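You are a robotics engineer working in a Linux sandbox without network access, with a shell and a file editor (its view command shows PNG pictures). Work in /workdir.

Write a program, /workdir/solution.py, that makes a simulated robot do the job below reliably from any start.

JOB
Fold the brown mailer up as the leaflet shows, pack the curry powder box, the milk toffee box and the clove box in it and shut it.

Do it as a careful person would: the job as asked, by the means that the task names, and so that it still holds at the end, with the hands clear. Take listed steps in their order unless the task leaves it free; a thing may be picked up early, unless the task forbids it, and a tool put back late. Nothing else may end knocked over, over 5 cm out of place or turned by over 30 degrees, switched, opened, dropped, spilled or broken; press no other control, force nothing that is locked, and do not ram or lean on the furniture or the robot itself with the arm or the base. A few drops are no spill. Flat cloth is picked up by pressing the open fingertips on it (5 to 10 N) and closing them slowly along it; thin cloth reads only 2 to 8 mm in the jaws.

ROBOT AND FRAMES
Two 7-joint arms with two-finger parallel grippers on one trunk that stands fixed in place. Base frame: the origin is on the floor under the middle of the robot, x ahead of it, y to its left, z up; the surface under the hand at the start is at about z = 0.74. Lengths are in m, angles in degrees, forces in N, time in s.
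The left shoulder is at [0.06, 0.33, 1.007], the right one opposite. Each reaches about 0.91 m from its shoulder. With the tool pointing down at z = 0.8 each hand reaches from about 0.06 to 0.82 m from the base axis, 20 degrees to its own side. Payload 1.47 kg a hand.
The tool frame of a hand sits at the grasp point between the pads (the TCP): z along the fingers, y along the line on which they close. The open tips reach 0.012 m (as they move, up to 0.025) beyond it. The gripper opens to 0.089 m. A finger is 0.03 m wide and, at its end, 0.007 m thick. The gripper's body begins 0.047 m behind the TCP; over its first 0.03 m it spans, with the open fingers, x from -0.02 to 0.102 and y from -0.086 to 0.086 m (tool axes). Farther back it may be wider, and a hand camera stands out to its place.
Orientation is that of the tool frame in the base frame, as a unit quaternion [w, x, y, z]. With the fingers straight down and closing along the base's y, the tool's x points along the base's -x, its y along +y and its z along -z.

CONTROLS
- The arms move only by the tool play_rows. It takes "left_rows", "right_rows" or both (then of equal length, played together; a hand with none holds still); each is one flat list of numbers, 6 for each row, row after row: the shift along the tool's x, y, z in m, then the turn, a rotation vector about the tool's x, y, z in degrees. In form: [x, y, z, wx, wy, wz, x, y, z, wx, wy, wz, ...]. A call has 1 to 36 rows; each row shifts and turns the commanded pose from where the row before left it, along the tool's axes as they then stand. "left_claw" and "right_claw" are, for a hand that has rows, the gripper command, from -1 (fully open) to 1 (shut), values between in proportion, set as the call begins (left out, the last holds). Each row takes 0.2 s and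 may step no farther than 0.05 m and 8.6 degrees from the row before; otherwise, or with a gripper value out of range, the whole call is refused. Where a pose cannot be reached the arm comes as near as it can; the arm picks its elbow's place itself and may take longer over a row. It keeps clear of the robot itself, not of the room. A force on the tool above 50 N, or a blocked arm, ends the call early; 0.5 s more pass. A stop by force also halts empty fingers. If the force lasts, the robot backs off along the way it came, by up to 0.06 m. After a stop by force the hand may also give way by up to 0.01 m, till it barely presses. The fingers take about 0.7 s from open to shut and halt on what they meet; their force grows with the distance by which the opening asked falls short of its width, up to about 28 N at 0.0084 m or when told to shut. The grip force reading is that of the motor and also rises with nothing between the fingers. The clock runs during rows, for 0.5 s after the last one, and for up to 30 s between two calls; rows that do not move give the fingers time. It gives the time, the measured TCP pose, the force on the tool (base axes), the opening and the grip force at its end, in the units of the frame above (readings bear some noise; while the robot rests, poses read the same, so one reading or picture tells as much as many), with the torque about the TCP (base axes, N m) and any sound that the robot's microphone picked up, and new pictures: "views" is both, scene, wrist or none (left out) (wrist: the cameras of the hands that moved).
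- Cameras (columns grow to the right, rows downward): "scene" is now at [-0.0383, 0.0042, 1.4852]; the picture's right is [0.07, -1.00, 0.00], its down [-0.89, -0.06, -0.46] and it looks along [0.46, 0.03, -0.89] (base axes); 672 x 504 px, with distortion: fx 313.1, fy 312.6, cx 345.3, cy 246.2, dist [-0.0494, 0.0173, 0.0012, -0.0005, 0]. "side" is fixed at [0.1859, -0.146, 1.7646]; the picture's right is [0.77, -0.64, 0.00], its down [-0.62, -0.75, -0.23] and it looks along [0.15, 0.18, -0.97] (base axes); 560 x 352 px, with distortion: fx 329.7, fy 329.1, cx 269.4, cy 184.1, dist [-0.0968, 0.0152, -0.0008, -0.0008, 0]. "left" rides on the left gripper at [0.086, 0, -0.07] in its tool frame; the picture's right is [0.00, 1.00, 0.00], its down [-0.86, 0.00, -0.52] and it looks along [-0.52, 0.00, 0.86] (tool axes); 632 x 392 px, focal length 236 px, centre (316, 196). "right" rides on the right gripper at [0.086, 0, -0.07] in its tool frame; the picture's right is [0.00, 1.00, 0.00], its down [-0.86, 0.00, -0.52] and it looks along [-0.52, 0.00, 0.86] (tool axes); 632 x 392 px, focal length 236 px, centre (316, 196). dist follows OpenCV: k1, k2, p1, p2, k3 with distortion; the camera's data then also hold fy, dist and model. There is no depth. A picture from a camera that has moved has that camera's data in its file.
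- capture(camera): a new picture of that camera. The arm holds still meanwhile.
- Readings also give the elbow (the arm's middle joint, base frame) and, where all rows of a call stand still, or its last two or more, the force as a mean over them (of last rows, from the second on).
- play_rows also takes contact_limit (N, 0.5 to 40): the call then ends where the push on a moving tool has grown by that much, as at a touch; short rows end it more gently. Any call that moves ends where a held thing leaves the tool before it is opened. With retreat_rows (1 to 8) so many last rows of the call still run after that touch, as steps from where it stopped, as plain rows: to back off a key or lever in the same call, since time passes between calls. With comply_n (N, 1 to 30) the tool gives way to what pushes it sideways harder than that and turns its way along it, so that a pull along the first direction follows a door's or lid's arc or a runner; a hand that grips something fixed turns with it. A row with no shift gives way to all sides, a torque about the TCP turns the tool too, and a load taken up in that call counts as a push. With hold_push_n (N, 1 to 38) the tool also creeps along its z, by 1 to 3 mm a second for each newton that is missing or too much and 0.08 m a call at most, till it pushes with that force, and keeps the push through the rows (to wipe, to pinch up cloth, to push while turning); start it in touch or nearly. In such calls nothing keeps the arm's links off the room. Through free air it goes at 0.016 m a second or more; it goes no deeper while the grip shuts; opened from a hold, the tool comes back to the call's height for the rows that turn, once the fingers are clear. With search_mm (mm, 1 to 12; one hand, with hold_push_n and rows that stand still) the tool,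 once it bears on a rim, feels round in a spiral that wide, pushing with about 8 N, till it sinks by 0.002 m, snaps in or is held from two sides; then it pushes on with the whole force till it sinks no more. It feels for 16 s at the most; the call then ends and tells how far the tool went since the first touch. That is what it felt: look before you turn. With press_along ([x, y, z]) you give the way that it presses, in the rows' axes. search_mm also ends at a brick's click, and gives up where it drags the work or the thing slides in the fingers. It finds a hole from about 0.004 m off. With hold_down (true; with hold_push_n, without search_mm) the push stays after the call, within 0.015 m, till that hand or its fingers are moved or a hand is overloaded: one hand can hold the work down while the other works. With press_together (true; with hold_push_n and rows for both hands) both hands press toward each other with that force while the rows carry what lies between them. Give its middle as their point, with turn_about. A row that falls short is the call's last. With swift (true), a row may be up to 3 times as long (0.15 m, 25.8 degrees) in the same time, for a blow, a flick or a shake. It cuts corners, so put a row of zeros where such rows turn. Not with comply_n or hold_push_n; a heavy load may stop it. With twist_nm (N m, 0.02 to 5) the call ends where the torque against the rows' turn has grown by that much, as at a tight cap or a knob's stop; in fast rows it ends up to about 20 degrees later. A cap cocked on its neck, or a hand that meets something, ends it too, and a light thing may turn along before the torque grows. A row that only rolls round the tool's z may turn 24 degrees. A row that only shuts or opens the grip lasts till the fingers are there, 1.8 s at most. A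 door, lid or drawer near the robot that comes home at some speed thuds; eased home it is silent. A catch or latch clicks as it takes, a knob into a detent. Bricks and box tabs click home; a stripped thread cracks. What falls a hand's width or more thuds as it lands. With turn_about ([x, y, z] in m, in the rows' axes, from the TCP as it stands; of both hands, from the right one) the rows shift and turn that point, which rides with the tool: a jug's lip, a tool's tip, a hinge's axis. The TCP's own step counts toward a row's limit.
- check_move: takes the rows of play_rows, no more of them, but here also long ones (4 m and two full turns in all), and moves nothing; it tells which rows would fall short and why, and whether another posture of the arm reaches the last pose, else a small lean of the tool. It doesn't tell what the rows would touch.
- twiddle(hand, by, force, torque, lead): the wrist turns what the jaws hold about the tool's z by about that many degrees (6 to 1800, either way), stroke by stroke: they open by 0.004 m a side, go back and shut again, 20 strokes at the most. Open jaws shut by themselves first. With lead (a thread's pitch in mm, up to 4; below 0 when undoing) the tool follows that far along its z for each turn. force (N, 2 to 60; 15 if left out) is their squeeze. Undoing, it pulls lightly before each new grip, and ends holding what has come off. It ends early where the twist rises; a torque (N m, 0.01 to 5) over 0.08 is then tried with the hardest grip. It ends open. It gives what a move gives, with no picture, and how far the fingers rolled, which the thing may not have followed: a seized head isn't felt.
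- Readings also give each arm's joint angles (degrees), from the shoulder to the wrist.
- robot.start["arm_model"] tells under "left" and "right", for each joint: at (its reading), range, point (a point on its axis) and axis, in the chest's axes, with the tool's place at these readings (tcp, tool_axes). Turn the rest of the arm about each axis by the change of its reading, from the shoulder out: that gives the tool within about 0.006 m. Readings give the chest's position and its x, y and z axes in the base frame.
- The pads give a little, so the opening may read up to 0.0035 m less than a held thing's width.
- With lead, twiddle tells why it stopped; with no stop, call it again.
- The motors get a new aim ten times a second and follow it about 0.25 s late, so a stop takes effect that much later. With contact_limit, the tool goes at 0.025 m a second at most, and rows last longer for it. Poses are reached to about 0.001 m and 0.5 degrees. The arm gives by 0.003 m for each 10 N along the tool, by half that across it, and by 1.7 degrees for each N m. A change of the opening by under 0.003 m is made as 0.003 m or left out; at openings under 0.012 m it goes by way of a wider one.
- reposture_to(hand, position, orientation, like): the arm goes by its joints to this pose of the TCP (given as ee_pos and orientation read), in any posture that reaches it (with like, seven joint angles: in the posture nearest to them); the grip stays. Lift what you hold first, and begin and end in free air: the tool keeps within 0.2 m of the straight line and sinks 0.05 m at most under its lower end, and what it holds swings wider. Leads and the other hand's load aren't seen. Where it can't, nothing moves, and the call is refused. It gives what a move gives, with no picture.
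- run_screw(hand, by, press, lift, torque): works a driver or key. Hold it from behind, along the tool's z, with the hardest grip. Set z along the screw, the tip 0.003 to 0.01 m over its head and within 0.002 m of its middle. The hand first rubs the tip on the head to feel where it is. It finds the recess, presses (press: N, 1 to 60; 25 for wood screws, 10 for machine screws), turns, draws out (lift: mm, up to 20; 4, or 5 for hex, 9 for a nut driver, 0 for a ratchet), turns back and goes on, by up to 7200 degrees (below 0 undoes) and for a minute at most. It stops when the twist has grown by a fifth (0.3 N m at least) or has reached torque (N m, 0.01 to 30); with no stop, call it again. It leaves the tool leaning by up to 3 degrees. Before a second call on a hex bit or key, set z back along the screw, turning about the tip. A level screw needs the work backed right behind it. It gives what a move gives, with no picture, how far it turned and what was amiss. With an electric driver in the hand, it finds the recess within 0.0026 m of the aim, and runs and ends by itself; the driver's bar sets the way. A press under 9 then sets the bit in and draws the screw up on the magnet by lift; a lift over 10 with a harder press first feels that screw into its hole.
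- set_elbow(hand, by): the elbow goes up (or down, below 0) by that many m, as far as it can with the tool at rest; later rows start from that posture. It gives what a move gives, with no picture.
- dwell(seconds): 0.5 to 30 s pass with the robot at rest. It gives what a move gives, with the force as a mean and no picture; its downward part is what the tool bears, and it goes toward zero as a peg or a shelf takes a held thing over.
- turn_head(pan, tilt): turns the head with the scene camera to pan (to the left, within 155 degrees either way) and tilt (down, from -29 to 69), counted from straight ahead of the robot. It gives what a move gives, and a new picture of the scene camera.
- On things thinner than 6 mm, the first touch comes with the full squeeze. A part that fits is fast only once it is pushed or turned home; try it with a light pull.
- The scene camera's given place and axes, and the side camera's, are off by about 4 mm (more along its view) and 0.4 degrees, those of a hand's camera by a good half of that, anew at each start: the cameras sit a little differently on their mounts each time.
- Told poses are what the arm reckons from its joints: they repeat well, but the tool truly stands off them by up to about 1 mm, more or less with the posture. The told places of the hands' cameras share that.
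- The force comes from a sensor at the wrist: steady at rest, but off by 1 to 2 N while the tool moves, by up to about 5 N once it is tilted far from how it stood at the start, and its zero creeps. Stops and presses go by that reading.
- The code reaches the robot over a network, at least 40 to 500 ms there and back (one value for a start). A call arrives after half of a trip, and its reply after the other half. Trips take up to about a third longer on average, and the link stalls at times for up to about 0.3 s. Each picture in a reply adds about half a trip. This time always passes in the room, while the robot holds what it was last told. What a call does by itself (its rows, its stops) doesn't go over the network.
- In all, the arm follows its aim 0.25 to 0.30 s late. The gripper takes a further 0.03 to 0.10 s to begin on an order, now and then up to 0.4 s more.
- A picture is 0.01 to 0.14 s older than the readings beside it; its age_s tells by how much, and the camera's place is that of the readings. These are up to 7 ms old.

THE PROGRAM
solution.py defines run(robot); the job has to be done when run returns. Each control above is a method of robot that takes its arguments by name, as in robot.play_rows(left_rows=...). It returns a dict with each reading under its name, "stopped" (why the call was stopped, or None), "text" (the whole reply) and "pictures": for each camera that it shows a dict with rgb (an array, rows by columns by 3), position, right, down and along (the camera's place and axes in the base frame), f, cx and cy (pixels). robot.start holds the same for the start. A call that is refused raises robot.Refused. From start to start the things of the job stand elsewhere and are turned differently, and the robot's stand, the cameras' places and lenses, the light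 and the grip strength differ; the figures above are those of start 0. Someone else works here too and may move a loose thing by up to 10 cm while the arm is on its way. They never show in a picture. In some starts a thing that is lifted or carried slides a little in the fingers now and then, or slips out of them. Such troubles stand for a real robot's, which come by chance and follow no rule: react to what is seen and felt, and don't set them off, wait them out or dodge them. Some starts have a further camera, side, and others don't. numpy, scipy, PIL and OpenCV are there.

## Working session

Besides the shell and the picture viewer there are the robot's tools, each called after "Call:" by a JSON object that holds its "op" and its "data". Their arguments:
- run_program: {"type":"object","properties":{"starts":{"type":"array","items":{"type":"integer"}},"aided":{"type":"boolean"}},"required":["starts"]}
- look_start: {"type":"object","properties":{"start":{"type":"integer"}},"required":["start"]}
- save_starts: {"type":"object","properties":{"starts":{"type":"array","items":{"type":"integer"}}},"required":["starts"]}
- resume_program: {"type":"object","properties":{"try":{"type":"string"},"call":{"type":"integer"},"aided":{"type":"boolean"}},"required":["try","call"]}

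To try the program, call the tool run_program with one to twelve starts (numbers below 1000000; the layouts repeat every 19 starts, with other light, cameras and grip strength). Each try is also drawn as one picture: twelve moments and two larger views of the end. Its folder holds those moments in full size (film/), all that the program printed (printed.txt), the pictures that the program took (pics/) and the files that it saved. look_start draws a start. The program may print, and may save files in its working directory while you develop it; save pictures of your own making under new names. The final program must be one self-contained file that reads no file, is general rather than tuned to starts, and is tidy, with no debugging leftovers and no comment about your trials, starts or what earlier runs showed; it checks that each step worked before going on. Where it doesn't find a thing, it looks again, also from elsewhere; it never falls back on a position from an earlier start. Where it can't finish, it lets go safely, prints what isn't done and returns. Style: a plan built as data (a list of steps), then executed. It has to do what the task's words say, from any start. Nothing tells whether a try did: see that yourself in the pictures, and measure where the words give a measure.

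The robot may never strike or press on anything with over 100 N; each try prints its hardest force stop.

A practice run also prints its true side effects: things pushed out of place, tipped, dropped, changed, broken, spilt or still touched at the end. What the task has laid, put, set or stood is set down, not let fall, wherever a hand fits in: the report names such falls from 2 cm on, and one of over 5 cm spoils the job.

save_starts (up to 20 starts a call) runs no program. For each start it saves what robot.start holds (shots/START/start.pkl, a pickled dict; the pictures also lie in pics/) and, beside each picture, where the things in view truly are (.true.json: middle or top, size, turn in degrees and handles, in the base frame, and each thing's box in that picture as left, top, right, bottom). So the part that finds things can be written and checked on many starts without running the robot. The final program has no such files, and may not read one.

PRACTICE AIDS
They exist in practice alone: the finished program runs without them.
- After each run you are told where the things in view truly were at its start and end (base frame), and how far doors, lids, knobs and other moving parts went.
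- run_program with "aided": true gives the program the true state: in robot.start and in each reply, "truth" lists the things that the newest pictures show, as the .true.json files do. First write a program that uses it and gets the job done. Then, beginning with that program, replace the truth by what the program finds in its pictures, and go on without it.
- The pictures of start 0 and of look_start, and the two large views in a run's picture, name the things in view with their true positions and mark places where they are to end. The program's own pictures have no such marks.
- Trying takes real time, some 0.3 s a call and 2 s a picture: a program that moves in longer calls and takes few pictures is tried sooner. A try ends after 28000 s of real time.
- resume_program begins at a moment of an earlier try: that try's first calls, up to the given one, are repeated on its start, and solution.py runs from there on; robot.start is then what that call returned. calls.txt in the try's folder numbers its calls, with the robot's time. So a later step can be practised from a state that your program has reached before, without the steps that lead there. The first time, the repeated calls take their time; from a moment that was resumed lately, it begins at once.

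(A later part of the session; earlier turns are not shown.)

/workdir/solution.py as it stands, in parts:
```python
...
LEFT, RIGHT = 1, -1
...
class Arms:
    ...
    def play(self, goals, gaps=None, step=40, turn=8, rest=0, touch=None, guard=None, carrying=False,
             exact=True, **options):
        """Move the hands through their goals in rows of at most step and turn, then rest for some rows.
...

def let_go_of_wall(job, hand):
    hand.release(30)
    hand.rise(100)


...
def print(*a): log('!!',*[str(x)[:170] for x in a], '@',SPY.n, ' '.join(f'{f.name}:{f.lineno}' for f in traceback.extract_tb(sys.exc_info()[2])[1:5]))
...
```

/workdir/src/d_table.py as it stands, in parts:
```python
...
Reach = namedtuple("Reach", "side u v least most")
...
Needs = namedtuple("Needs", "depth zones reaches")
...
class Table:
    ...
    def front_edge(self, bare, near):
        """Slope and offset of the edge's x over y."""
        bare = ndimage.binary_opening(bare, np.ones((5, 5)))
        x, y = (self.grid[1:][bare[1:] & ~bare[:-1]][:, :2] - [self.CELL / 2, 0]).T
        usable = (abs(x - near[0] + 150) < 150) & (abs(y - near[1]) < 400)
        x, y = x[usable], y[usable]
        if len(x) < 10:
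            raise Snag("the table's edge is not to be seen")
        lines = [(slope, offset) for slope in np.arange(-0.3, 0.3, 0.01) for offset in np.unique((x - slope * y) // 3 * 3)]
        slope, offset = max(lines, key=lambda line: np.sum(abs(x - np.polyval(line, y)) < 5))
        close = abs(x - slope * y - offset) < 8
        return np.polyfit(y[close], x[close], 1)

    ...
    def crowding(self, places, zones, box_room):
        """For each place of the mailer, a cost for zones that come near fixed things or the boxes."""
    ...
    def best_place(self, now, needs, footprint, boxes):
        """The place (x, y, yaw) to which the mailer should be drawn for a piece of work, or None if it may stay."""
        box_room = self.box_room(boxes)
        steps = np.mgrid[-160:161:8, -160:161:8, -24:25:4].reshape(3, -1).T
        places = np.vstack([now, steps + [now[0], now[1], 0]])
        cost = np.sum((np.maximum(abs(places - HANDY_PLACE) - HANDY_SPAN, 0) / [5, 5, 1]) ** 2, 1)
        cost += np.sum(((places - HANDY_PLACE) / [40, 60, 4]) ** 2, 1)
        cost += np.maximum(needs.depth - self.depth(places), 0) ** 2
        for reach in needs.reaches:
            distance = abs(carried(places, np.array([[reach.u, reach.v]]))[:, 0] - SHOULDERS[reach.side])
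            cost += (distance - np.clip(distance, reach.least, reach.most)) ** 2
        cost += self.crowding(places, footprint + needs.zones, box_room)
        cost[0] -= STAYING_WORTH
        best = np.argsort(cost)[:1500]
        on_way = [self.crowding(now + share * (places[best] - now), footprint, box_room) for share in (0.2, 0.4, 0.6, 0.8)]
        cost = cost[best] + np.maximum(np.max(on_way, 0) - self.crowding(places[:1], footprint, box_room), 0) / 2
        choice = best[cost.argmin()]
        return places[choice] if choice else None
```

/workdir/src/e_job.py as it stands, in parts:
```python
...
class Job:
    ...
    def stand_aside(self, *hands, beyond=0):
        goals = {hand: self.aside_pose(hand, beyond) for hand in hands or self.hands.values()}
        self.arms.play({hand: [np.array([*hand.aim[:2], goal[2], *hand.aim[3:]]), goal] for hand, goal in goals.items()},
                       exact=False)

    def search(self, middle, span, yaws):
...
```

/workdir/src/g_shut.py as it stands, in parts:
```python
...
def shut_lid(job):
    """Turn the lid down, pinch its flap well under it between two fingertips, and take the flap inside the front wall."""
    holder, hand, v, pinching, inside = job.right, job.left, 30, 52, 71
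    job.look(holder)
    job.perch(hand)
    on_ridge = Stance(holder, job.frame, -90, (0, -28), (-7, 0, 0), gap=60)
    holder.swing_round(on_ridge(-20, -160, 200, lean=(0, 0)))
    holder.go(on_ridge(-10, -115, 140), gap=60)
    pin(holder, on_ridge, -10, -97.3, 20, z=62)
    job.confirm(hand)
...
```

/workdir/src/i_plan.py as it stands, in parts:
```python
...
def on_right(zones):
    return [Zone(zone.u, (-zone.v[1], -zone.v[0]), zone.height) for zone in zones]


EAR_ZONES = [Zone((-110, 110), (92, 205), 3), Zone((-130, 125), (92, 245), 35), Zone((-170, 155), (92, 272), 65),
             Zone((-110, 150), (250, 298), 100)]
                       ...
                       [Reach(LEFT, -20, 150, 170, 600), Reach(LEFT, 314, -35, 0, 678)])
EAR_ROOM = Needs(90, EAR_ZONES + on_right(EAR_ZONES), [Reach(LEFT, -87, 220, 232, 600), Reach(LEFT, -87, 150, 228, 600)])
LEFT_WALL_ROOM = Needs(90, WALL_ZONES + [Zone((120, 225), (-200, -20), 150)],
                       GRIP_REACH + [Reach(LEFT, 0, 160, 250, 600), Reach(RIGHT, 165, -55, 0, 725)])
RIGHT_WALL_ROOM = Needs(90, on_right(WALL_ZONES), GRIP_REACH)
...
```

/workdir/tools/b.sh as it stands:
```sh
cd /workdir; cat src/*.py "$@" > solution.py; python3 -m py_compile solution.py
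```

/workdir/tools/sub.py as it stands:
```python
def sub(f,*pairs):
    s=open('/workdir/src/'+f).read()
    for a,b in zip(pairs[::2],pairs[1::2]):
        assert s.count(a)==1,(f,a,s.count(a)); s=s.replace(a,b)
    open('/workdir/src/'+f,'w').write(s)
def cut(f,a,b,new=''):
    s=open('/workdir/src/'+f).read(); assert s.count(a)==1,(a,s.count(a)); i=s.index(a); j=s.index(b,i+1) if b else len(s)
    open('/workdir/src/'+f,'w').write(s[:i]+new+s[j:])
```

View /workdir/start0/pics/000_scene.png

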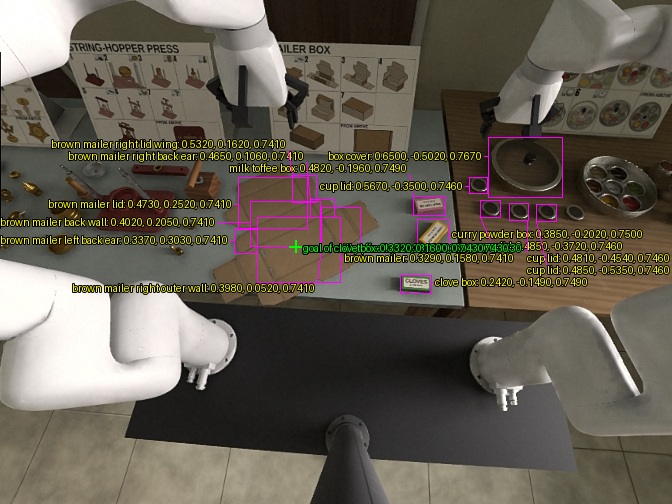

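```bash
cd /workdir && cat > /tmp/e.py <<'EOF'
exec(open('tools/sub.py').read())
sub('d_table.py','''        lines = [(slope, offset) for slope in np.arange(-0.3, 0.3, 0.01) for offset in np.unique((x - slope * y) // 3 * 3)]
''','''        lines = [(slope, offset) for slope in np.arange(-0.3, 0.3, 0.01)
                 for offset in np.unique((x - slope * y) // 3 * 3)]
''','''        on_way = [self.crowding(now + share * (places[best] - now), footprint, box_room) for share in (0.2, 0.4, 0.6, 0.8)]
''','''        on_way = [self.crowding(now + share * (places[best] - now), footprint, box_room)
                  for share in (0.2, 0.4, 0.6, 0.8)]
''')
sub('e_job.py','''        self.arms.play({hand: [np.array([*hand.aim[:2], goal[2], *hand.aim[3:]]), goal] for hand, goal in goals.items()},
                       exact=False)
''','''        self.arms.play({hand: [np.array([*hand.aim[:2], goal[2], *hand.aim[3:]]), goal]
                        for hand, goal in goals.items()}, exact=False)
''')
sub('g_shut.py','"""Turn the lid down, pinch its flap well under it between two fingertips, and take the flap inside the front wall."""','"""Turn the lid down, pinch its flap well under it with two fingertips and take it inside the front wall."""')
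sub('i_plan.py','''EAR_ROOM = Needs(90, EAR_ZONES + on_right(EAR_ZONES), [Reach(LEFT, -87, 220, 232, 600), Reach(LEFT, -87, 150, 228, 600)])
''','''EAR_ROOM = Needs(90, EAR_ZONES + on_right(EAR_ZONES),
                 [Reach(LEFT, -87, 220, 232, 600), Reach(LEFT, -87, 150, 228, 600)])
''')
open('src/h_check.py','a').write('\n\n')
EOF
python3 /tmp/e.py; sh tools/b.sh; cat > tools/lint.py <<'EOF'
import ast,collections,re
src=open('solution.py').read(); t=ast.parse(src)
loads=collections.Counter()
for n in ast.walk(t):
    if isinstance(n,ast.Name) and isinstance(n.ctx,ast.Load): loads[n.id]+=1
    if isinstance(n,ast.Attribute) and isinstance(n.ctx,ast.Load): loads[n.attr]+=1
for n in ast.walk(t):
    if isinstance(n,(ast.FunctionDef,ast.ClassDef)) and not loads[n.name] and not n.name.startswith('__'): print('unused def',n.name)
    if isinstance(n,ast.Attribute) and isinstance(n.ctx,ast.Store) and not loads[n.attr]: print('unused attr',n.attr)
    if isinstance(n,ast.FunctionDef):
        L={m.id for m in ast.walk(n) if isinstance(m,ast.Name) and isinstance(m.ctx,ast.Load)}
        S={m.id for m in ast.walk(n) if isinstance(m,ast.Name) and isinstance(m.ctx,ast.Store)}|{a.arg for a in n.args.args}
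        u=S-L-{'_','self'}
        if u: print('unused in',n.name,u)
for n in t.body:
    if isinstance(n,ast.Assign):
        for m in ast.walk(n.targets[0]):
            if isinstance(m,ast.Name) and not loads[m.id]: print('unused global',m.id)
for i,l in enumerate(src.split('\n'),1):
    if len(l)>120 or l!=l.rstrip(): print('line',i,len(l))
print([m.group(0) for m in re.finditer(r'[^\n]\n\n?# -----',src)], src.count('\n\n\n\n'), len(src.split('\n')))
EOF
python3 tools/lint.py
```

```text
unused in let_go_of_wall {'job'}
unused def run
unused in __init__ {'image'}
[] 0 1690
```

```bash
cd /workdir && sed -i 's/let_go_of_wall(job, /let_go_of_wall(/' src/*.py && grep -n "let_go_of_wall" src/*.py dev/*.py && sh tools/b.sh && python3 tools/lint.py && cp -r src keep/src_066 && cp solution.py keep/solution_066.py
```

```text
src/f_fold.py:274:def let_go_of_wall(hand):
src/f_fold.py:350:    let_go_of_wall(holder)
src/f_fold.py:361:    let_go_of_wall(holder)
src/f_fold.py:377:    let_go_of_wall(holder)
src/g_shut.py:195:    let_go_of_wall(holder)
unused def run
unused in __init__ {'image'}
[] 0 1690
```

Call:
{"op": "run_program", "data": {"starts": [114,115,116,117,118,119,120,121,122,123,124,125], "aided": false}}

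```text
start 114: the program ran to its end; ended at 1426 s after 630 calls; force stops 0; side effects: none; picture: runs/066_start114/film.png
truly, at the start (base frame, m): brown mailer middle [0.329, 0.158, 0.741], turned -57.0 degrees; curry powder box middle [0.385, -0.202, 0.75], turned 142.0 degrees; brown mailer inside top [0.332, 0.16, 0.743], turned -57.0 degrees; milk toffee box middle [0.482, -0.196, 0.749], turned 102.0 degrees; clove box middle [0.242, -0.149, 0.749], turned -91.0 degrees; cup lid middle [0.567, -0.35, 0.746], turned 90.0 degrees; cup lid middle [0.485, -0.372, 0.746], turned 90.0 degrees; cup lid middle [0.481, -0.454, 0.746], turned 90.0 degrees; box cover middle [0.65, -0.502, 0.767], turned 90.0 degrees; cup lid middle [0.485, -0.535, 0.746], turned 90.0 degrees; brown mailer back wall middle [0.402, 0.205, 0.741], turned to -0.0 degrees (shut 90.0, open 0.0); brown mailer lid middle [0.473, 0.252, 0.741], turned to -0.0 degrees (shut 90.0, open 0.0); brown mailer right back ear middle [0.465, 0.106, 0.741], turned to 0.0 degrees (shut 90.0, open 0.0); brown mailer right lid wing middle [0.532, 0.162, 0.741], turned to 0.0 degrees (shut 90.0, open 0.0); brown mailer right outer wall middle [0.398, 0.052, 0.741], turned to -0.0 degrees (shut 90.0, open 0.0); brown mailer left back ear middle [0.337, 0.303, 0.741], turned to 0.0 degrees (shut 90.0, open 0.0)
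truly, at the end (base frame, m): brown mailer middle [0.391, 0.113, 0.741], turned -77.0 degrees; curry powder box middle [0.382, 0.167, 0.753], turned -168.0 degrees; brown mailer inside top [0.395, 0.113, 0.743], turned -77.0 degrees; milk toffee box middle [0.404, 0.059, 0.752], turned -167.0 degrees; clove box middle [0.395, 0.114, 0.752], turned 13.0 degrees; brown mailer left wall top middle [0.371, 0.203, 0.803], turned to 85.0 degrees (shut 90.0, open 0.0); brown mailer right wall top middle [0.411, 0.022, 0.803], turned to 84.9 degrees (shut 90.0, open 0.0); brown mailer left lid wing middle [0.373, 0.195, 0.778], turned to 89.0 degrees (shut 90.0, open 0.0); brown mailer right lid wing middle [0.41, 0.031, 0.778], turned to 91.0 degrees (shut 90.0, open 0.0); brown mailer left outer wall middle [0.37, 0.206, 0.772], turned to 89.6 degrees (shut 90.0, open 0.0); brown mailer left inner wall middle [0.372, 0.199, 0.773], turned to 94.3 degrees (shut 90.0, open 0.0); brown mailer left front ear middle [0.34, 0.196, 0.771], turned to 89.5 degrees (shut 90.0, open 0.0); brown mailer right outer wall middle [0.412, 0.019, 0.772], turned to 89.6 degrees (shut 90.0, open 0.0); brown mailer right inner wall middle [0.411, 0.026, 0.773], turned to 94.4 degrees (shut 90.0, open 0.0); brown mailer right front ear middle [0.38, 0.015, 0.771], turned to 89.5 degrees (shut 90.0, open 0.0); brown mailer left back ear middle [0.401, 0.21, 0.77], turned to 89.5 degrees (shut 90.0, open 0.0)
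truly, parts that move: brown mailer back wall turns from 90 (shut) to 0 (open) degrees: -0 at the start, -0 to 146.6 on the way, 91.2 at the end; brown mailer lid turns from 90 (shut) to 0 (open) degrees: -0 at the start, -1.1 to 91.2 on the way, 91.1 at the end; brown mailer right back ear turns from 90 (shut) to 0 (open) degrees: 0 at the start, -23.5 to 134.3 on the way, 89.5 at the end; brown mailer right lid wing turns from 90 (shut) to 0 (open) degrees: 0 at the start, 0 to 155 on the way, 91 at the end; brown mailer right outer wall turns from 90 (shut) to 0 (open) degrees: -0 at the start, -2.6 to 90.4 on the way, 89.6 at the end; brown mailer left back ear turns from 90 (shut) to 0 (open) degrees: 0 at the start, -23.5 to 134.5 on the way, 89.5 at the end; brown mailer left lid wing turns from 90 (shut) to 0 (open) degrees: 0 at the start, 0 to 151.6 on the way, 89 at the end; brown mailer right front ear turns from 90 (shut) to 0 (open) degrees: -0 at the start, -22.8 to 137.9 on the way, 89.5 at the end
The mailer is folded, packed and shut.

start 115: the program ran to its end; ended at 1327 s after 617 calls; force stops 0; side effects: none; picture: runs/066_start115/film.png
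truly, at the start (base frame, m): brown mailer middle [0.395, 0.163, 0.741], turned -125.0 degrees; curry powder box middle [0.577, -0.196, 0.75], turned -175.0 degrees; brown mailer inside top [0.398, 0.161, 0.743], turned -125.0 degrees; milk toffee box middle [0.464, -0.135, 0.749], turned 69.0 degrees; clove box middle [0.366, -0.2, 0.749], turned 35.0 degrees; brown mailer left outer wall middle [0.467, 0.267, 0.741], turned to -0.0 degrees (shut 90.0, open 0.0); brown mailer left wall top middle [0.486, 0.295, 0.741], turned to 0.0 degrees (shut 90.0, open 0.0); brown mailer left back ear middle [0.532, 0.211, 0.741], turned to 0.0 degrees (shut 90.0, open 0.0); brown mailer left inner wall middle [0.505, 0.322, 0.741], turned to 0.0 degrees (shut 90.0, open 0.0); press spindle middle [0.495, 0.455, 0.789], turned 0.0 degrees; brown mailer left front ear middle [0.391, 0.308, 0.741], turned to -0.0 degrees (shut 90.0, open 0.0); brown mailer back wall middle [0.467, 0.113, 0.741], turned to -0.0 degrees (shut 90.0, open 0.0); brown mailer left lid wing middle [0.598, 0.153, 0.741], turned to 0.0 degrees (shut 90.0, open 0.0); brown mailer front wall middle [0.324, 0.212, 0.741], turned to 0.0 degrees (shut 90.0, open 0.0); spindle holder middle [0.495, 0.455, 0.766], turned -90.0 degrees; brown mailer lid middle [0.537, 0.065, 0.741], turned to -0.0 degrees (shut 90.0, open 0.0)
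truly, at the end (base frame, m): brown mailer middle [0.377, 0.111, 0.741], turned -85.0 degrees; curry powder box middle [0.375, 0.165, 0.753], turned -176.0 degrees; brown mailer inside top [0.381, 0.111, 0.743], turned -85.0 degrees; milk toffee box middle [0.382, 0.055, 0.752], turned -174.0 degrees; clove box middle [0.378, 0.111, 0.752], turned -174.0 degrees; brown mailer left wall top middle [0.369, 0.204, 0.803], turned to 84.9 degrees (shut 90.0, open 0.0); brown mailer right wall top middle [0.385, 0.019, 0.803], turned to 83.7 degrees (shut 90.0, open 0.0); brown mailer left lid wing middle [0.37, 0.196, 0.778], turned to 89.4 degrees (shut 90.0, open 0.0); brown mailer right lid wing middle [0.385, 0.027, 0.778], turned to 89.0 degrees (shut 90.0, open 0.0); brown mailer left outer wall middle [0.369, 0.207, 0.772], turned to 89.6 degrees (shut 90.0, open 0.0); brown mailer left inner wall middle [0.369, 0.2, 0.773], turned to 94.4 degrees (shut 90.0, open 0.0); brown mailer right outer wall middle [0.385, 0.015, 0.772], turned to 89.6 degrees (shut 90.0, open 0.0); brown mailer left front ear middle [0.337, 0.201, 0.771], turned to 89.5 degrees (shut 90.0, open 0.0); brown mailer right inner wall middle [0.384, 0.023, 0.773], turned to 95.6 degrees (shut 90.0, open 0.0); brown mailer right front ear middle [0.353, 0.016, 0.771], turned to 89.5 degrees (shut 90.0, open 0.0); brown mailer left back ear middle [0.4, 0.206, 0.77], turned to 89.5 degrees (shut 90.0, open 0.0)
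truly, parts that move: brown mailer left outer wall turns from 90 (shut) to 0 (open) degrees: -0 at the start, -0 to 90.4 on the way, 89.6 at the end; brown mailer left wall top turns from 90 (shut) to 0 (open) degrees: 0 at the start, 0 to 99 on the way, 84.9 at the end; brown mailer left back ear turns from 90 (shut) to 0 (open) degrees: 0 at the start, -21.2 to 135.4 on the way, 89.5 at the end; brown mailer left inner wall turns from 90 (shut) to 0 (open) degrees: 0 at the start, 0 to 110.4 on the way, 94.4 at the end; brown mailer left front ear turns from 90 (shut) to 0 (open) degrees: -0 at the start, -21.1 to 139.6 on the way, 89.5 at the end; brown mailer back wall turns from 90 (shut) to 0 (open) degrees: -0 at the start, -0.1 to 145.8 on the way, 91.2 at the end; brown mailer left lid wing turns from 90 (shut) to 0 (open) degrees: 0 at the start, -0.1 to 152.6 on the way, 89.4 at the end; brown mailer front wall turns from 90 (shut) to 0 (open) degrees: 0 at the start, 0 to 144 on the way, 89.2 at the end
The mailer is folded, packed and shut.

start 116: the program ran to its end; ended at 1334 s after 608 calls; force stops 0; side effects: none; picture: runs/066_start116/film.png
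truly, at the start (base frame, m): brown mailer middle [0.31, 0.188, 0.741], turned -72.0 degrees; curry powder box middle [0.281, -0.125, 0.75], turned -23.0 degrees; brown mailer inside top [0.314, 0.189, 0.743], turned -72.0 degrees; milk toffee box middle [0.381, -0.119, 0.749], turned -111.0 degrees; clove box middle [0.472, -0.105, 0.749], turned 95.0 degrees; cup lid middle [0.567, -0.3, 0.746], turned 90.0 degrees; cup lid middle [0.485, -0.322, 0.746], turned 90.0 degrees; brown mailer lid middle [0.473, 0.243, 0.741], turned to -0.0 degrees (shut 90.0, open 0.0); brown mailer left lid wing middle [0.44, 0.344, 0.741], turned to 0.0 degrees (shut 90.0, open 0.0); brown mailer back wall middle [0.392, 0.216, 0.741], turned to -0.0 degrees (shut 90.0, open 0.0); cup lid middle [0.481, -0.404, 0.746], turned 90.0 degrees; brown mailer left back ear middle [0.354, 0.326, 0.741], turned to 0.0 degrees (shut 90.0, open 0.0); brown mailer tuck flap middle [0.551, 0.268, 0.741], turned to -0.0 degrees (shut 90.0, open 0.0); box cover middle [0.65, -0.452, 0.767], turned 90.0 degrees; brown mailer right lid wing middle [0.508, 0.141, 0.741], turned to 0.0 degrees (shut 90.0, open 0.0); press spindle middle [0.495, 0.505, 0.789], turned 0.0 degrees
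truly, at the end (base frame, m): brown mailer middle [0.403, 0.142, 0.741], turned -74.0 degrees; curry powder box middle [0.386, 0.195, 0.753], turned 17.0 degrees; brown mailer inside top [0.407, 0.143, 0.743], turned -74.0 degrees; milk toffee box middle [0.419, 0.089, 0.752], turned 17.0 degrees; clove box middle [0.401, 0.142, 0.752], turned -163.0 degrees; brown mailer left wall top middle [0.377, 0.231, 0.803], turned to 84.6 degrees (shut 90.0, open 0.0); brown mailer right wall top middle [0.429, 0.053, 0.803], turned to 83.2 degrees (shut 90.0, open 0.0); brown mailer left lid wing middle [0.38, 0.223, 0.778], turned to 89.7 degrees (shut 90.0, open 0.0); brown mailer right lid wing middle [0.427, 0.061, 0.778], turned to 89.5 degrees (shut 90.0, open 0.0); brown mailer left outer wall middle [0.376, 0.234, 0.772], turned to 89.6 degrees (shut 90.0, open 0.0); brown mailer left inner wall middle [0.378, 0.227, 0.773], turned to 94.7 degrees (shut 90.0, open 0.0); brown mailer right outer wall middle [0.43, 0.05, 0.772], turned to 89.6 degrees (shut 90.0, open 0.0); brown mailer left front ear middle [0.346, 0.221, 0.771], turned to 89.5 degrees (shut 90.0, open 0.0); brown mailer right inner wall middle [0.428, 0.056, 0.773], turned to 96.0 degrees (shut 90.0, open 0.0); brown mailer right front ear middle [0.398, 0.044, 0.771], turned to 89.5 degrees (shut 90.0, open 0.0); brown mailer left back ear middle [0.406, 0.239, 0.77], turned to 89.5 degrees (shut 90.0, open 0.0)
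truly, parts that move: brown mailer lid turns from 90 (shut) to 0 (open) degrees: -0 at the start, -0.9 to 91.2 on the way, 91.1 at the end; brown mailer left lid wing turns from 90 (shut) to 0 (open) degrees: 0 at the start, 0 to 152.9 on the way, 89.7 at the end; brown mailer back wall turns from 90 (shut) to 0 (open) degrees: -0 at the start, -0 to 146.5 on the way, 91.2 at the end; brown mailer left back ear turns from 90 (shut) to 0 (open) degrees: 0 at the start, -23.1 to 134.8 on the way, 89.5 at the end; brown mailer tuck flap turns from 90 (shut) to 0 (open) degrees: -0 at the start, -0.3 to 121.4 on the way, 88.5 at the end; brown mailer right lid wing turns from 90 (shut) to 0 (open) degrees: 0 at the start, 0 to 152.6 on the way, 89.5 at the end; brown mailer right inner wall turns from 90 (shut) to 0 (open) degrees: 0 at the start, 0 to 109.7 on the way, 96 at the end; brown mailer left inner wall turns from 90 (shut) to 0 (open) degrees: 0 at the start, 0 to 110.1 on the way, 94.7 at the end
The mailer is folded, packed and shut.

start 117: the program ran to its end; ended at 1274 s after 634 calls; force stops 0; side effects: none; picture: runs/066_start117/film.png
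truly, at the start (base frame, m): brown mailer middle [0.341, 0.214, 0.741], turned -70.0 degrees; curry powder box middle [0.281, -0.033, 0.75], turned -108.0 degrees; brown mailer inside top [0.345, 0.215, 0.743], turned -70.0 degrees; milk toffee box middle [0.473, -0.087, 0.749], turned 85.0 degrees; clove box middle [0.355, -0.174, 0.749], turned 33.0 degrees; brown mailer right inner wall middle [0.407, 0.032, 0.741], turned to 0.0 degrees (shut 90.0, open 0.0); brown mailer back wall middle [0.423, 0.244, 0.741], turned to -0.0 degrees (shut 90.0, open 0.0); brown mailer right wall top middle [0.396, 0.063, 0.741], turned to 0.0 degrees (shut 90.0, open 0.0); brown mailer right back ear middle [0.462, 0.133, 0.741], turned to 0.0 degrees (shut 90.0, open 0.0); brown mailer lid middle [0.503, 0.273, 0.741], turned to -0.0 degrees (shut 90.0, open 0.0); brown mailer right outer wall middle [0.384, 0.095, 0.741], turned to -0.0 degrees (shut 90.0, open 0.0); brown mailer right lid wing middle [0.54, 0.172, 0.741], turned to 0.0 degrees (shut 90.0, open 0.0); brown mailer left back ear middle [0.382, 0.354, 0.741], turned to 0.0 degrees (shut 90.0, open 0.0); brown mailer front wall middle [0.26, 0.185, 0.741], turned to 0.0 degrees (shut 90.0, open 0.0); brown mailer right front ear middle [0.3, 0.075, 0.741], turned to -0.0 degrees (shut 90.0, open 0.0); brown mailer left outer wall middle [0.298, 0.333, 0.741], turned to -0.0 degrees (shut 90.0, open 0.0)
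truly, at the end (base frame, m): brown mailer middle [0.395, 0.174, 0.741], turned -90.0 degrees; curry powder box middle [0.4, 0.231, 0.753], turned -1.0 degrees; brown mailer inside top [0.399, 0.174, 0.743], turned -90.0 degrees; milk toffee box middle [0.396, 0.117, 0.752], turned -178.0 degrees; clove box middle [0.397, 0.174, 0.752], turned -180.0 degrees; brown mailer left wall top middle [0.395, 0.267, 0.803], turned to 85.0 degrees (shut 90.0, open 0.0); brown mailer right wall top middle [0.396, 0.081, 0.803], turned to 82.2 degrees (shut 90.0, open 0.0); brown mailer left lid wing middle [0.396, 0.258, 0.778], turned to 90.2 degrees (shut 90.0, open 0.0); brown mailer right lid wing middle [0.396, 0.089, 0.778], turned to 90.2 degrees (shut 90.0, open 0.0); brown mailer left outer wall middle [0.395, 0.27, 0.772], turned to 89.6 degrees (shut 90.0, open 0.0); brown mailer right outer wall middle [0.396, 0.078, 0.772], turned to 89.6 degrees (shut 90.0, open 0.0); brown mailer left inner wall middle [0.395, 0.263, 0.773], turned to 94.3 degrees (shut 90.0, open 0.0); brown mailer right inner wall middle [0.396, 0.085, 0.773], turned to 97.1 degrees (shut 90.0, open 0.0); brown mailer left front ear middle [0.363, 0.266, 0.771], turned to 89.5 degrees (shut 90.0, open 0.0); brown mailer right front ear middle [0.364, 0.081, 0.771], turned to 89.5 degrees (shut 90.0, open 0.0); brown mailer left back ear middle [0.426, 0.267, 0.77], turned to 89.5 degrees (shut 90.0, open 0.0)
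truly, parts that move: brown mailer right inner wall turns from 90 (shut) to 0 (open) degrees: 0 at the start, 0 to 109.2 on the way, 97.1 at the end; brown mailer back wall turns from 90 (shut) to 0 (open) degrees: -0 at the start, -0 to 146.5 on the way, 91.2 at the end; brown mailer right wall top turns from 90 (shut) to 0 (open) degrees: 0 at the start, -1.1 to 98.7 on the way, 82.2 at the end; brown mailer right back ear turns from 90 (shut) to 0 (open) degrees: 0 at the start, -22.9 to 134.9 on the way, 89.5 at the end; brown mailer lid turns from 90 (shut) to 0 (open) degrees: -0 at the start, -1.2 to 91.2 on the way, 91.1 at the end; brown mailer right outer wall turns from 90 (shut) to 0 (open) degrees: -0 at the start, -2.3 to 90.4 on the way, 89.6 at the end; brown mailer right lid wing turns from 90 (shut) to 0 (open) degrees: 0 at the start, 0 to 154.3 on the way, 90.2 at the end; brown mailer left back ear turns from 90 (shut) to 0 (open) degrees: 0 at the start, -22.9 to 131.2 on the way, 89.5 at the end
The mailer is folded, packed and shut.

start 118: the program ran to its end; ended at 1265 s after 586 calls; force stops 0; side effects: none; picture: runs/066_start118/film.png
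truly, at the start (base frame, m): brown mailer middle [0.438, 0.212, 0.741], turned -113.0 degrees; curry powder box middle [0.377, -0.115, 0.75], turned -113.0 degrees; brown mailer inside top [0.442, 0.21, 0.743], turned -113.0 degrees; milk toffee box middle [0.469, -0.125, 0.749], turned -71.0 degrees; clove box middle [0.556, -0.093, 0.749], turned 137.0 degrees; brown mailer left outer wall middle [0.487, 0.328, 0.741], turned to -0.0 degrees (shut 90.0, open 0.0); brown mailer back wall middle [0.518, 0.178, 0.741], turned to -0.0 degrees (shut 90.0, open 0.0); brown mailer left back ear middle [0.562, 0.287, 0.741], turned to 0.0 degrees (shut 90.0, open 0.0); brown mailer left wall top middle [0.5, 0.36, 0.741], turned to 0.0 degrees (shut 90.0, open 0.0); brown mailer front wall middle [0.358, 0.245, 0.741], turned to 0.0 degrees (shut 90.0, open 0.0); brown mailer left front ear middle [0.404, 0.353, 0.741], turned to -0.0 degrees (shut 90.0, open 0.0); brown mailer left inner wall middle [0.513, 0.39, 0.741], turned to 0.0 degrees (shut 90.0, open 0.0); brown mailer lid middle [0.597, 0.145, 0.741], turned to -0.0 degrees (shut 90.0, open 0.0); brown mailer left lid wing middle [0.639, 0.244, 0.741], turned to 0.0 degrees (shut 90.0, open 0.0); brown mailer right outer wall middle [0.389, 0.095, 0.741], turned to -0.0 degrees (shut 90.0, open 0.0); brown mailer right back ear middle [0.472, 0.07, 0.741], turned to 0.0 degrees (shut 90.0, open 0.0)
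truly, at the end (base frame, m): brown mailer middle [0.391, 0.161, 0.741], turned -90.0 degrees; curry powder box middle [0.396, 0.219, 0.753], turned -1.0 degrees; brown mailer inside top [0.395, 0.161, 0.743], turned -90.0 degrees; milk toffee box middle [0.395, 0.105, 0.752], turned 7.0 degrees; clove box middle [0.394, 0.163, 0.752], turned -180.0 degrees; brown mailer left wall top middle [0.391, 0.254, 0.803], turned to 88.6 degrees (shut 90.0, open 0.0); brown mailer right wall top middle [0.392, 0.069, 0.803], turned to 82.3 degrees (shut 90.0, open 0.0); brown mailer left lid wing middle [0.391, 0.246, 0.778], turned to 90.6 degrees (shut 90.0, open 0.0); brown mailer right lid wing middle [0.392, 0.076, 0.778], turned to 89.0 degrees (shut 90.0, open 0.0); brown mailer left outer wall middle [0.391, 0.257, 0.772], turned to 89.5 degrees (shut 90.0, open 0.0); brown mailer right outer wall middle [0.392, 0.065, 0.772], turned to 89.6 degrees (shut 90.0, open 0.0); brown mailer left inner wall middle [0.391, 0.25, 0.773], turned to 90.7 degrees (shut 90.0, open 0.0); brown mailer right inner wall middle [0.392, 0.072, 0.773], turned to 96.9 degrees (shut 90.0, open 0.0); brown mailer left front ear middle [0.359, 0.254, 0.771], turned to 89.5 degrees (shut 90.0, open 0.0); brown mailer right front ear middle [0.36, 0.069, 0.771], turned to 89.5 degrees (shut 90.0, open 0.0); brown mailer left back ear middle [0.422, 0.254, 0.77], turned to 89.5 degrees (shut 90.0, open 0.0)
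truly, parts that move: brown mailer left outer wall turns from 90 (shut) to 0 (open) degrees: -0 at the start, -0 to 90.4 on the way, 89.5 at the end; brown mailer back wall turns from 90 (shut) to 0 (open) degrees: -0 at the start, -0.1 to 146.3 on the way, 91.2 at the end; brown mailer left back ear turns from 90 (shut) to 0 (open) degrees: 0 at the start, -22.5 to 131.8 on the way, 89.5 at the end; brown mailer left wall top turns from 90 (shut) to 0 (open) degrees: 0 at the start, 0 to 98.9 on the way, 88.6 at the end; brown mailer front wall turns from 90 (shut) to 0 (open) degrees: 0 at the start, 0 to 142.4 on the way, 89.2 at the end; brown mailer left front ear turns from 90 (shut) to 0 (open) degrees: -0 at the start, -16.7 to 138.8 on the way, 89.5 at the end; brown mailer left inner wall turns from 90 (shut) to 0 (open) degrees: 0 at the start, 0 to 110.9 on the way, 90.7 at the end; brown mailer lid turns from 90 (shut) to 0 (open) degrees: -0 at the start, -1.5 to 91.2 on the way, 91.1 at the end
The mailer is folded, packed and shut.

start 119: the program ran to its end; ended at 1389 s after 610 calls; force stops 0; side effects: none; picture: runs/066_start119/film.png
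truly, at the start (base frame, m): brown mailer middle [0.365, 0.168, 0.741], turned -102.0 degrees; curry powder box middle [0.295, -0.126, 0.75], turned 116.0 degrees; brown mailer inside top [0.369, 0.167, 0.743], turned -102.0 degrees; milk toffee box middle [0.62, -0.108, 0.749], turned -75.0 degrees; clove box middle [0.452, -0.088, 0.749], turned -144.0 degrees; brown mailer back wall middle [0.451, 0.15, 0.741], turned to -0.0 degrees (shut 90.0, open 0.0); brown mailer left back ear middle [0.473, 0.265, 0.741], turned to 0.0 degrees (shut 90.0, open 0.0); brown mailer left outer wall middle [0.391, 0.292, 0.741], turned to -0.0 degrees (shut 90.0, open 0.0); brown mailer lid middle [0.534, 0.132, 0.741], turned to -0.0 degrees (shut 90.0, open 0.0); brown mailer left wall top middle [0.399, 0.325, 0.741], turned to 0.0 degrees (shut 90.0, open 0.0); brown mailer front wall middle [0.28, 0.186, 0.741], turned to 0.0 degrees (shut 90.0, open 0.0); brown mailer left lid wing middle [0.557, 0.237, 0.741], turned to 0.0 degrees (shut 90.0, open 0.0); brown mailer right inner wall middle [0.325, -0.021, 0.741], turned to 0.0 degrees (shut 90.0, open 0.0); brown mailer right back ear middle [0.425, 0.035, 0.741], turned to 0.0 degrees (shut 90.0, open 0.0); brown mailer left front ear middle [0.306, 0.301, 0.741], turned to -0.0 degrees (shut 90.0, open 0.0); brown mailer left inner wall middle [0.405, 0.357, 0.741], turned to 0.0 degrees (shut 90.0, open 0.0)
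truly, at the end (base frame, m): brown mailer middle [0.398, 0.167, 0.741], turned -90.0 degrees; curry powder box middle [0.402, 0.222, 0.753], turned 180.0 degrees; brown mailer inside top [0.402, 0.167, 0.743], turned -90.0 degrees; milk toffee box middle [0.401, 0.111, 0.752], turned 3.0 degrees; clove box middle [0.401, 0.167, 0.752], turned 1.0 degrees; brown mailer left wall top middle [0.398, 0.259, 0.803], turned to 86.1 degrees (shut 90.0, open 0.0); brown mailer right wall top middle [0.398, 0.074, 0.803], turned to 83.8 degrees (shut 90.0, open 0.0); brown mailer left lid wing middle [0.399, 0.251, 0.778], turned to 90.6 degrees (shut 90.0, open 0.0); brown mailer right lid wing middle [0.399, 0.082, 0.778], turned to 90.3 degrees (shut 90.0, open 0.0); brown mailer left outer wall middle [0.398, 0.263, 0.772], turned to 89.6 degrees (shut 90.0, open 0.0); brown mailer right outer wall middle [0.398, 0.071, 0.772], turned to 89.6 degrees (shut 90.0, open 0.0); brown mailer right inner wall middle [0.398, 0.078, 0.773], turned to 95.5 degrees (shut 90.0, open 0.0); brown mailer left inner wall middle [0.398, 0.255, 0.773], turned to 93.2 degrees (shut 90.0, open 0.0); brown mailer left front ear middle [0.367, 0.259, 0.771], turned to 89.5 degrees (shut 90.0, open 0.0); brown mailer right front ear middle [0.367, 0.074, 0.771], turned to 89.5 degrees (shut 90.0, open 0.0); brown mailer right back ear middle [0.429, 0.074, 0.77], turned to 89.5 degrees (shut 90.0, open 0.0)
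truly, parts that move: brown mailer back wall turns from 90 (shut) to 0 (open) degrees: -0 at the start, -0.1 to 146.2 on the way, 91.2 at the end; brown mailer left back ear turns from 90 (shut) to 0 (open) degrees: 0 at the start, -22.2 to 135.1 on the way, 89.5 at the end; brown mailer left outer wall turns from 90 (shut) to 0 (open) degrees: -0 at the start, -0 to 90.4 on the way, 89.6 at the end; brown mailer lid turns from 90 (shut) to 0 (open) degrees: -0 at the start, -1.8 to 91.2 on the way, 91.1 at the end; brown mailer left wall top turns from 90 (shut) to 0 (open) degrees: 0 at the start, 0 to 99 on the way, 86.1 at the end; brown mailer front wall turns from 90 (shut) to 0 (open) degrees: 0 at the start, 0 to 142.5 on the way, 89.2 at the end; brown mailer left lid wing turns from 90 (shut) to 0 (open) degrees: 0 at the start, 0 to 154.4 on the way, 90.6 at the end; brown mailer right inner wall turns from 90 (shut) to 0 (open) degrees: 0 at the start, 0 to 106.8 on the way, 95.5 at the end
The mailer is folded, packed and shut.

start 120: the program ran to its end; ended at 1227 s after 644 calls; force stops 0; side effects: none; picture: runs/066_start120/film.png
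truly, at the start (base frame, m): brown mailer middle [0.373, 0.201, 0.741], turned -100.0 degrees; curry powder box middle [0.313, -0.089, 0.75], turned 121.0 degrees; brown mailer inside top [0.377, 0.2, 0.743], turned -100.0 degrees; milk toffee box middle [0.53, -0.023, 0.749], turned -25.0 degrees; clove box middle [0.469, -0.116, 0.749], turned -96.0 degrees; brown mailer left back ear middle [0.477, 0.302, 0.741], turned to 0.0 degrees (shut 90.0, open 0.0); brown mailer left outer wall middle [0.394, 0.326, 0.741], turned to -0.0 degrees (shut 90.0, open 0.0); brown mailer left wall top middle [0.4, 0.359, 0.741], turned to 0.0 degrees (shut 90.0, open 0.0); brown mailer left inner wall middle [0.406, 0.392, 0.741], turned to 0.0 degrees (shut 90.0, open 0.0); brown mailer back wall middle [0.459, 0.186, 0.741], turned to -0.0 degrees (shut 90.0, open 0.0); brown mailer left lid wing middle [0.562, 0.277, 0.741], turned to 0.0 degrees (shut 90.0, open 0.0); press spindle middle [0.495, 0.505, 0.789], turned 0.0 degrees; brown mailer left front ear middle [0.308, 0.331, 0.741], turned to -0.0 degrees (shut 90.0, open 0.0); brown mailer lid middle [0.543, 0.172, 0.741], turned to -0.0 degrees (shut 90.0, open 0.0); brown mailer front wall middle [0.287, 0.216, 0.741], turned to 0.0 degrees (shut 90.0, open 0.0); spindle holder middle [0.495, 0.505, 0.766], turned -90.0 degrees
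truly, at the end (base frame, m): brown mailer middle [0.4, 0.152, 0.741], turned -81.0 degrees; curry powder box middle [0.395, 0.206, 0.753], turned -172.0 degrees; brown mailer inside top [0.404, 0.152, 0.743], turned -81.0 degrees; milk toffee box middle [0.408, 0.095, 0.752], turned 9.0 degrees; clove box middle [0.402, 0.151, 0.752], turned 9.0 degrees; brown mailer right wall top middle [0.413, 0.06, 0.803], turned to 82.4 degrees (shut 90.0, open 0.0); brown mailer left wall top middle [0.386, 0.243, 0.803], turned to 87.0 degrees (shut 90.0, open 0.0); brown mailer left lid wing middle [0.388, 0.236, 0.778], turned to 89.0 degrees (shut 90.0, open 0.0); brown mailer right lid wing middle [0.413, 0.068, 0.778], turned to 89.0 degrees (shut 90.0, open 0.0); brown mailer left outer wall middle [0.385, 0.247, 0.772], turned to 89.6 degrees (shut 90.0, open 0.0); brown mailer right outer wall middle [0.414, 0.057, 0.772], turned to 89.6 degrees (shut 90.0, open 0.0); brown mailer right inner wall middle [0.413, 0.064, 0.773], turned to 96.9 degrees (shut 90.0, open 0.0); brown mailer left inner wall middle [0.386, 0.24, 0.773], turned to 92.3 degrees (shut 90.0, open 0.0); brown mailer left front ear middle [0.354, 0.239, 0.771], turned to 89.5 degrees (shut 90.0, open 0.0); brown mailer right front ear middle [0.382, 0.055, 0.771], turned to 89.5 degrees (shut 90.0, open 0.0); brown mailer left back ear middle [0.416, 0.248, 0.77], turned to 89.5 degrees (shut 90.0, open 0.0)
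truly, parts that move: brown mailer left back ear turns from 90 (shut) to 0 (open) degrees: 0 at the start, -25.2 to 133 on the way, 89.5 at the end; brown mailer left outer wall turns from 90 (shut) to 0 (open) degrees: -0 at the start, -0 to 90.4 on the way, 89.6 at the end; brown mailer left wall top turns from 90 (shut) to 0 (open) degrees: 0 at the start, 0 to 99.2 on the way, 87 at the end; brown mailer left inner wall turns from 90 (shut) to 0 (open) degrees: 0 at the start, 0 to 110.3 on the way, 92.3 at the end; brown mailer back wall turns from 90 (shut) to 0 (open) degrees: -0 at the start, -0.1 to 147.2 on the way, 91.2 at the end; brown mailer left lid wing turns from 90 (shut) to 0 (open) degrees: 0 at the start, 0 to 152.1 on the way, 89 at the end; brown mailer left front ear turns from 90 (shut) to 0 (open) degrees: -0 at the start, -16 to 139 on the way, 89.5 at the end; brown mailer lid turns from 90 (shut) to 0 (open) degrees: -0 at the start, -1.1 to 91.2 on the way, 91.1 at the end
pack the curry powder box: stopped in row 3 (right hand): the held thing left the tool; the commanded pose is now the measured one
The mailer is folded, packed and shut.

start 121: the program ran to its end; ended at 1332 s after 596 calls; force stops 0; side effects: none; picture: runs/066_start121/film.png
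truly, at the start (base frame, m): brown mailer middle [0.323, 0.092, 0.741], turned -88.0 degrees; curry powder box middle [0.294, -0.196, 0.75], turned -86.0 degrees; brown mailer inside top [0.327, 0.092, 0.743], turned -88.0 degrees; milk toffee box middle [0.381, -0.247, 0.749], turned 159.0 degrees; clove box middle [0.592, -0.241, 0.749], turned 134.0 degrees; brown mailer back wall middle [0.41, 0.095, 0.741], turned to -0.0 degrees (shut 90.0, open 0.0); brown mailer lid middle [0.495, 0.098, 0.741], turned to -0.0 degrees (shut 90.0, open 0.0); brown mailer left lid wing middle [0.492, 0.205, 0.741], turned to 0.0 degrees (shut 90.0, open 0.0); brown mailer left back ear middle [0.404, 0.212, 0.741], turned to 0.0 degrees (shut 90.0, open 0.0); brown mailer tuck flap middle [0.577, 0.101, 0.741], turned to -0.0 degrees (shut 90.0, open 0.0); brown mailer right lid wing middle [0.5, -0.009, 0.741], turned to 0.0 degrees (shut 90.0, open 0.0); brown mailer right back ear middle [0.413, -0.023, 0.741], turned to 0.0 degrees (shut 90.0, open 0.0); brown mailer left outer wall middle [0.318, 0.218, 0.741], turned to -0.0 degrees (shut 90.0, open 0.0); brown mailer right outer wall middle [0.328, -0.035, 0.741], turned to -0.0 degrees (shut 90.0, open 0.0); brown mailer left wall top middle [0.317, 0.252, 0.741], turned to 0.0 degrees (shut 90.0, open 0.0); brown mailer front wall middle [0.236, 0.088, 0.741], turned to -0.0 degrees (shut 90.0, open 0.0)
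truly, at the end (base frame, m): brown mailer middle [0.372, 0.1, 0.741], turned -86.0 degrees; curry powder box middle [0.375, 0.156, 0.753], turned 2.0 degrees; brown mailer inside top [0.376, 0.1, 0.743], turned -86.0 degrees; milk toffee box middle [0.377, 0.045, 0.752], turned -172.0 degrees; clove box middle [0.373, 0.101, 0.752], turned -177.0 degrees; brown mailer left wall top middle [0.366, 0.193, 0.803], turned to 85.2 degrees (shut 90.0, open 0.0); brown mailer right wall top middle [0.378, 0.008, 0.803], turned to 90.2 degrees (shut 90.0, open 0.0); brown mailer left lid wing middle [0.368, 0.184, 0.778], turned to 91.4 degrees (shut 90.0, open 0.0); brown mailer right lid wing middle [0.378, 0.015, 0.778], turned to 89.0 degrees (shut 90.0, open 0.0); brown mailer left outer wall middle [0.366, 0.196, 0.772], turned to 89.6 degrees (shut 90.0, open 0.0); brown mailer right outer wall middle [0.378, 0.004, 0.772], turned to 89.5 degrees (shut 90.0, open 0.0); brown mailer left inner wall middle [0.367, 0.189, 0.773], turned to 94.1 degrees (shut 90.0, open 0.0); brown mailer left front ear middle [0.335, 0.191, 0.771], turned to 89.5 degrees (shut 90.0, open 0.0); brown mailer right inner wall middle [0.378, 0.011, 0.772], turned to 89.1 degrees (shut 90.0, open 0.0); brown mailer right front ear middle [0.346, 0.006, 0.771], turned to 89.5 degrees (shut 90.0, open 0.0); brown mailer left back ear middle [0.397, 0.195, 0.77], turned to 89.5 degrees (shut 90.0, open 0.0)
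truly, parts that move: brown mailer back wall turns from 90 (shut) to 0 (open) degrees: -0 at the start, -0.1 to 146.9 on the way, 91.2 at the end; brown mailer lid turns from 90 (shut) to 0 (open) degrees: -0 at the start, -0.8 to 91.2 on the way, 91.1 at the end; brown mailer left lid wing turns from 90 (shut) to 0 (open) degrees: 0 at the start, -0.1 to 155.7 on the way, 91.4 at the end; brown mailer left back ear turns from 90 (shut) to 0 (open) degrees: 0 at the start, -24.2 to 134.2 on the way, 89.5 at the end; brown mailer tuck flap turns from 90 (shut) to 0 (open) degrees: -0 at the start, -0.8 to 122.9 on the way, 88.5 at the end; brown mailer right lid wing turns from 90 (shut) to 0 (open) degrees: 0 at the start, 0 to 150.8 on the way, 89 at the end; brown mailer right back ear turns from 90 (shut) to 0 (open) degrees: 0 at the start, -24.2 to 135.2 on the way, 89.5 at the end; brown mailer left outer wall turns from 90 (shut) to 0 (open) degrees: -0 at the start, -0 to 90.4 on the way, 89.6 at the end
The mailer is folded, packed and shut.

start 122: the program ran to its end; ended at 1388 s after 621 calls; force stops 0; side effects: none; picture: runs/066_start122/film.png
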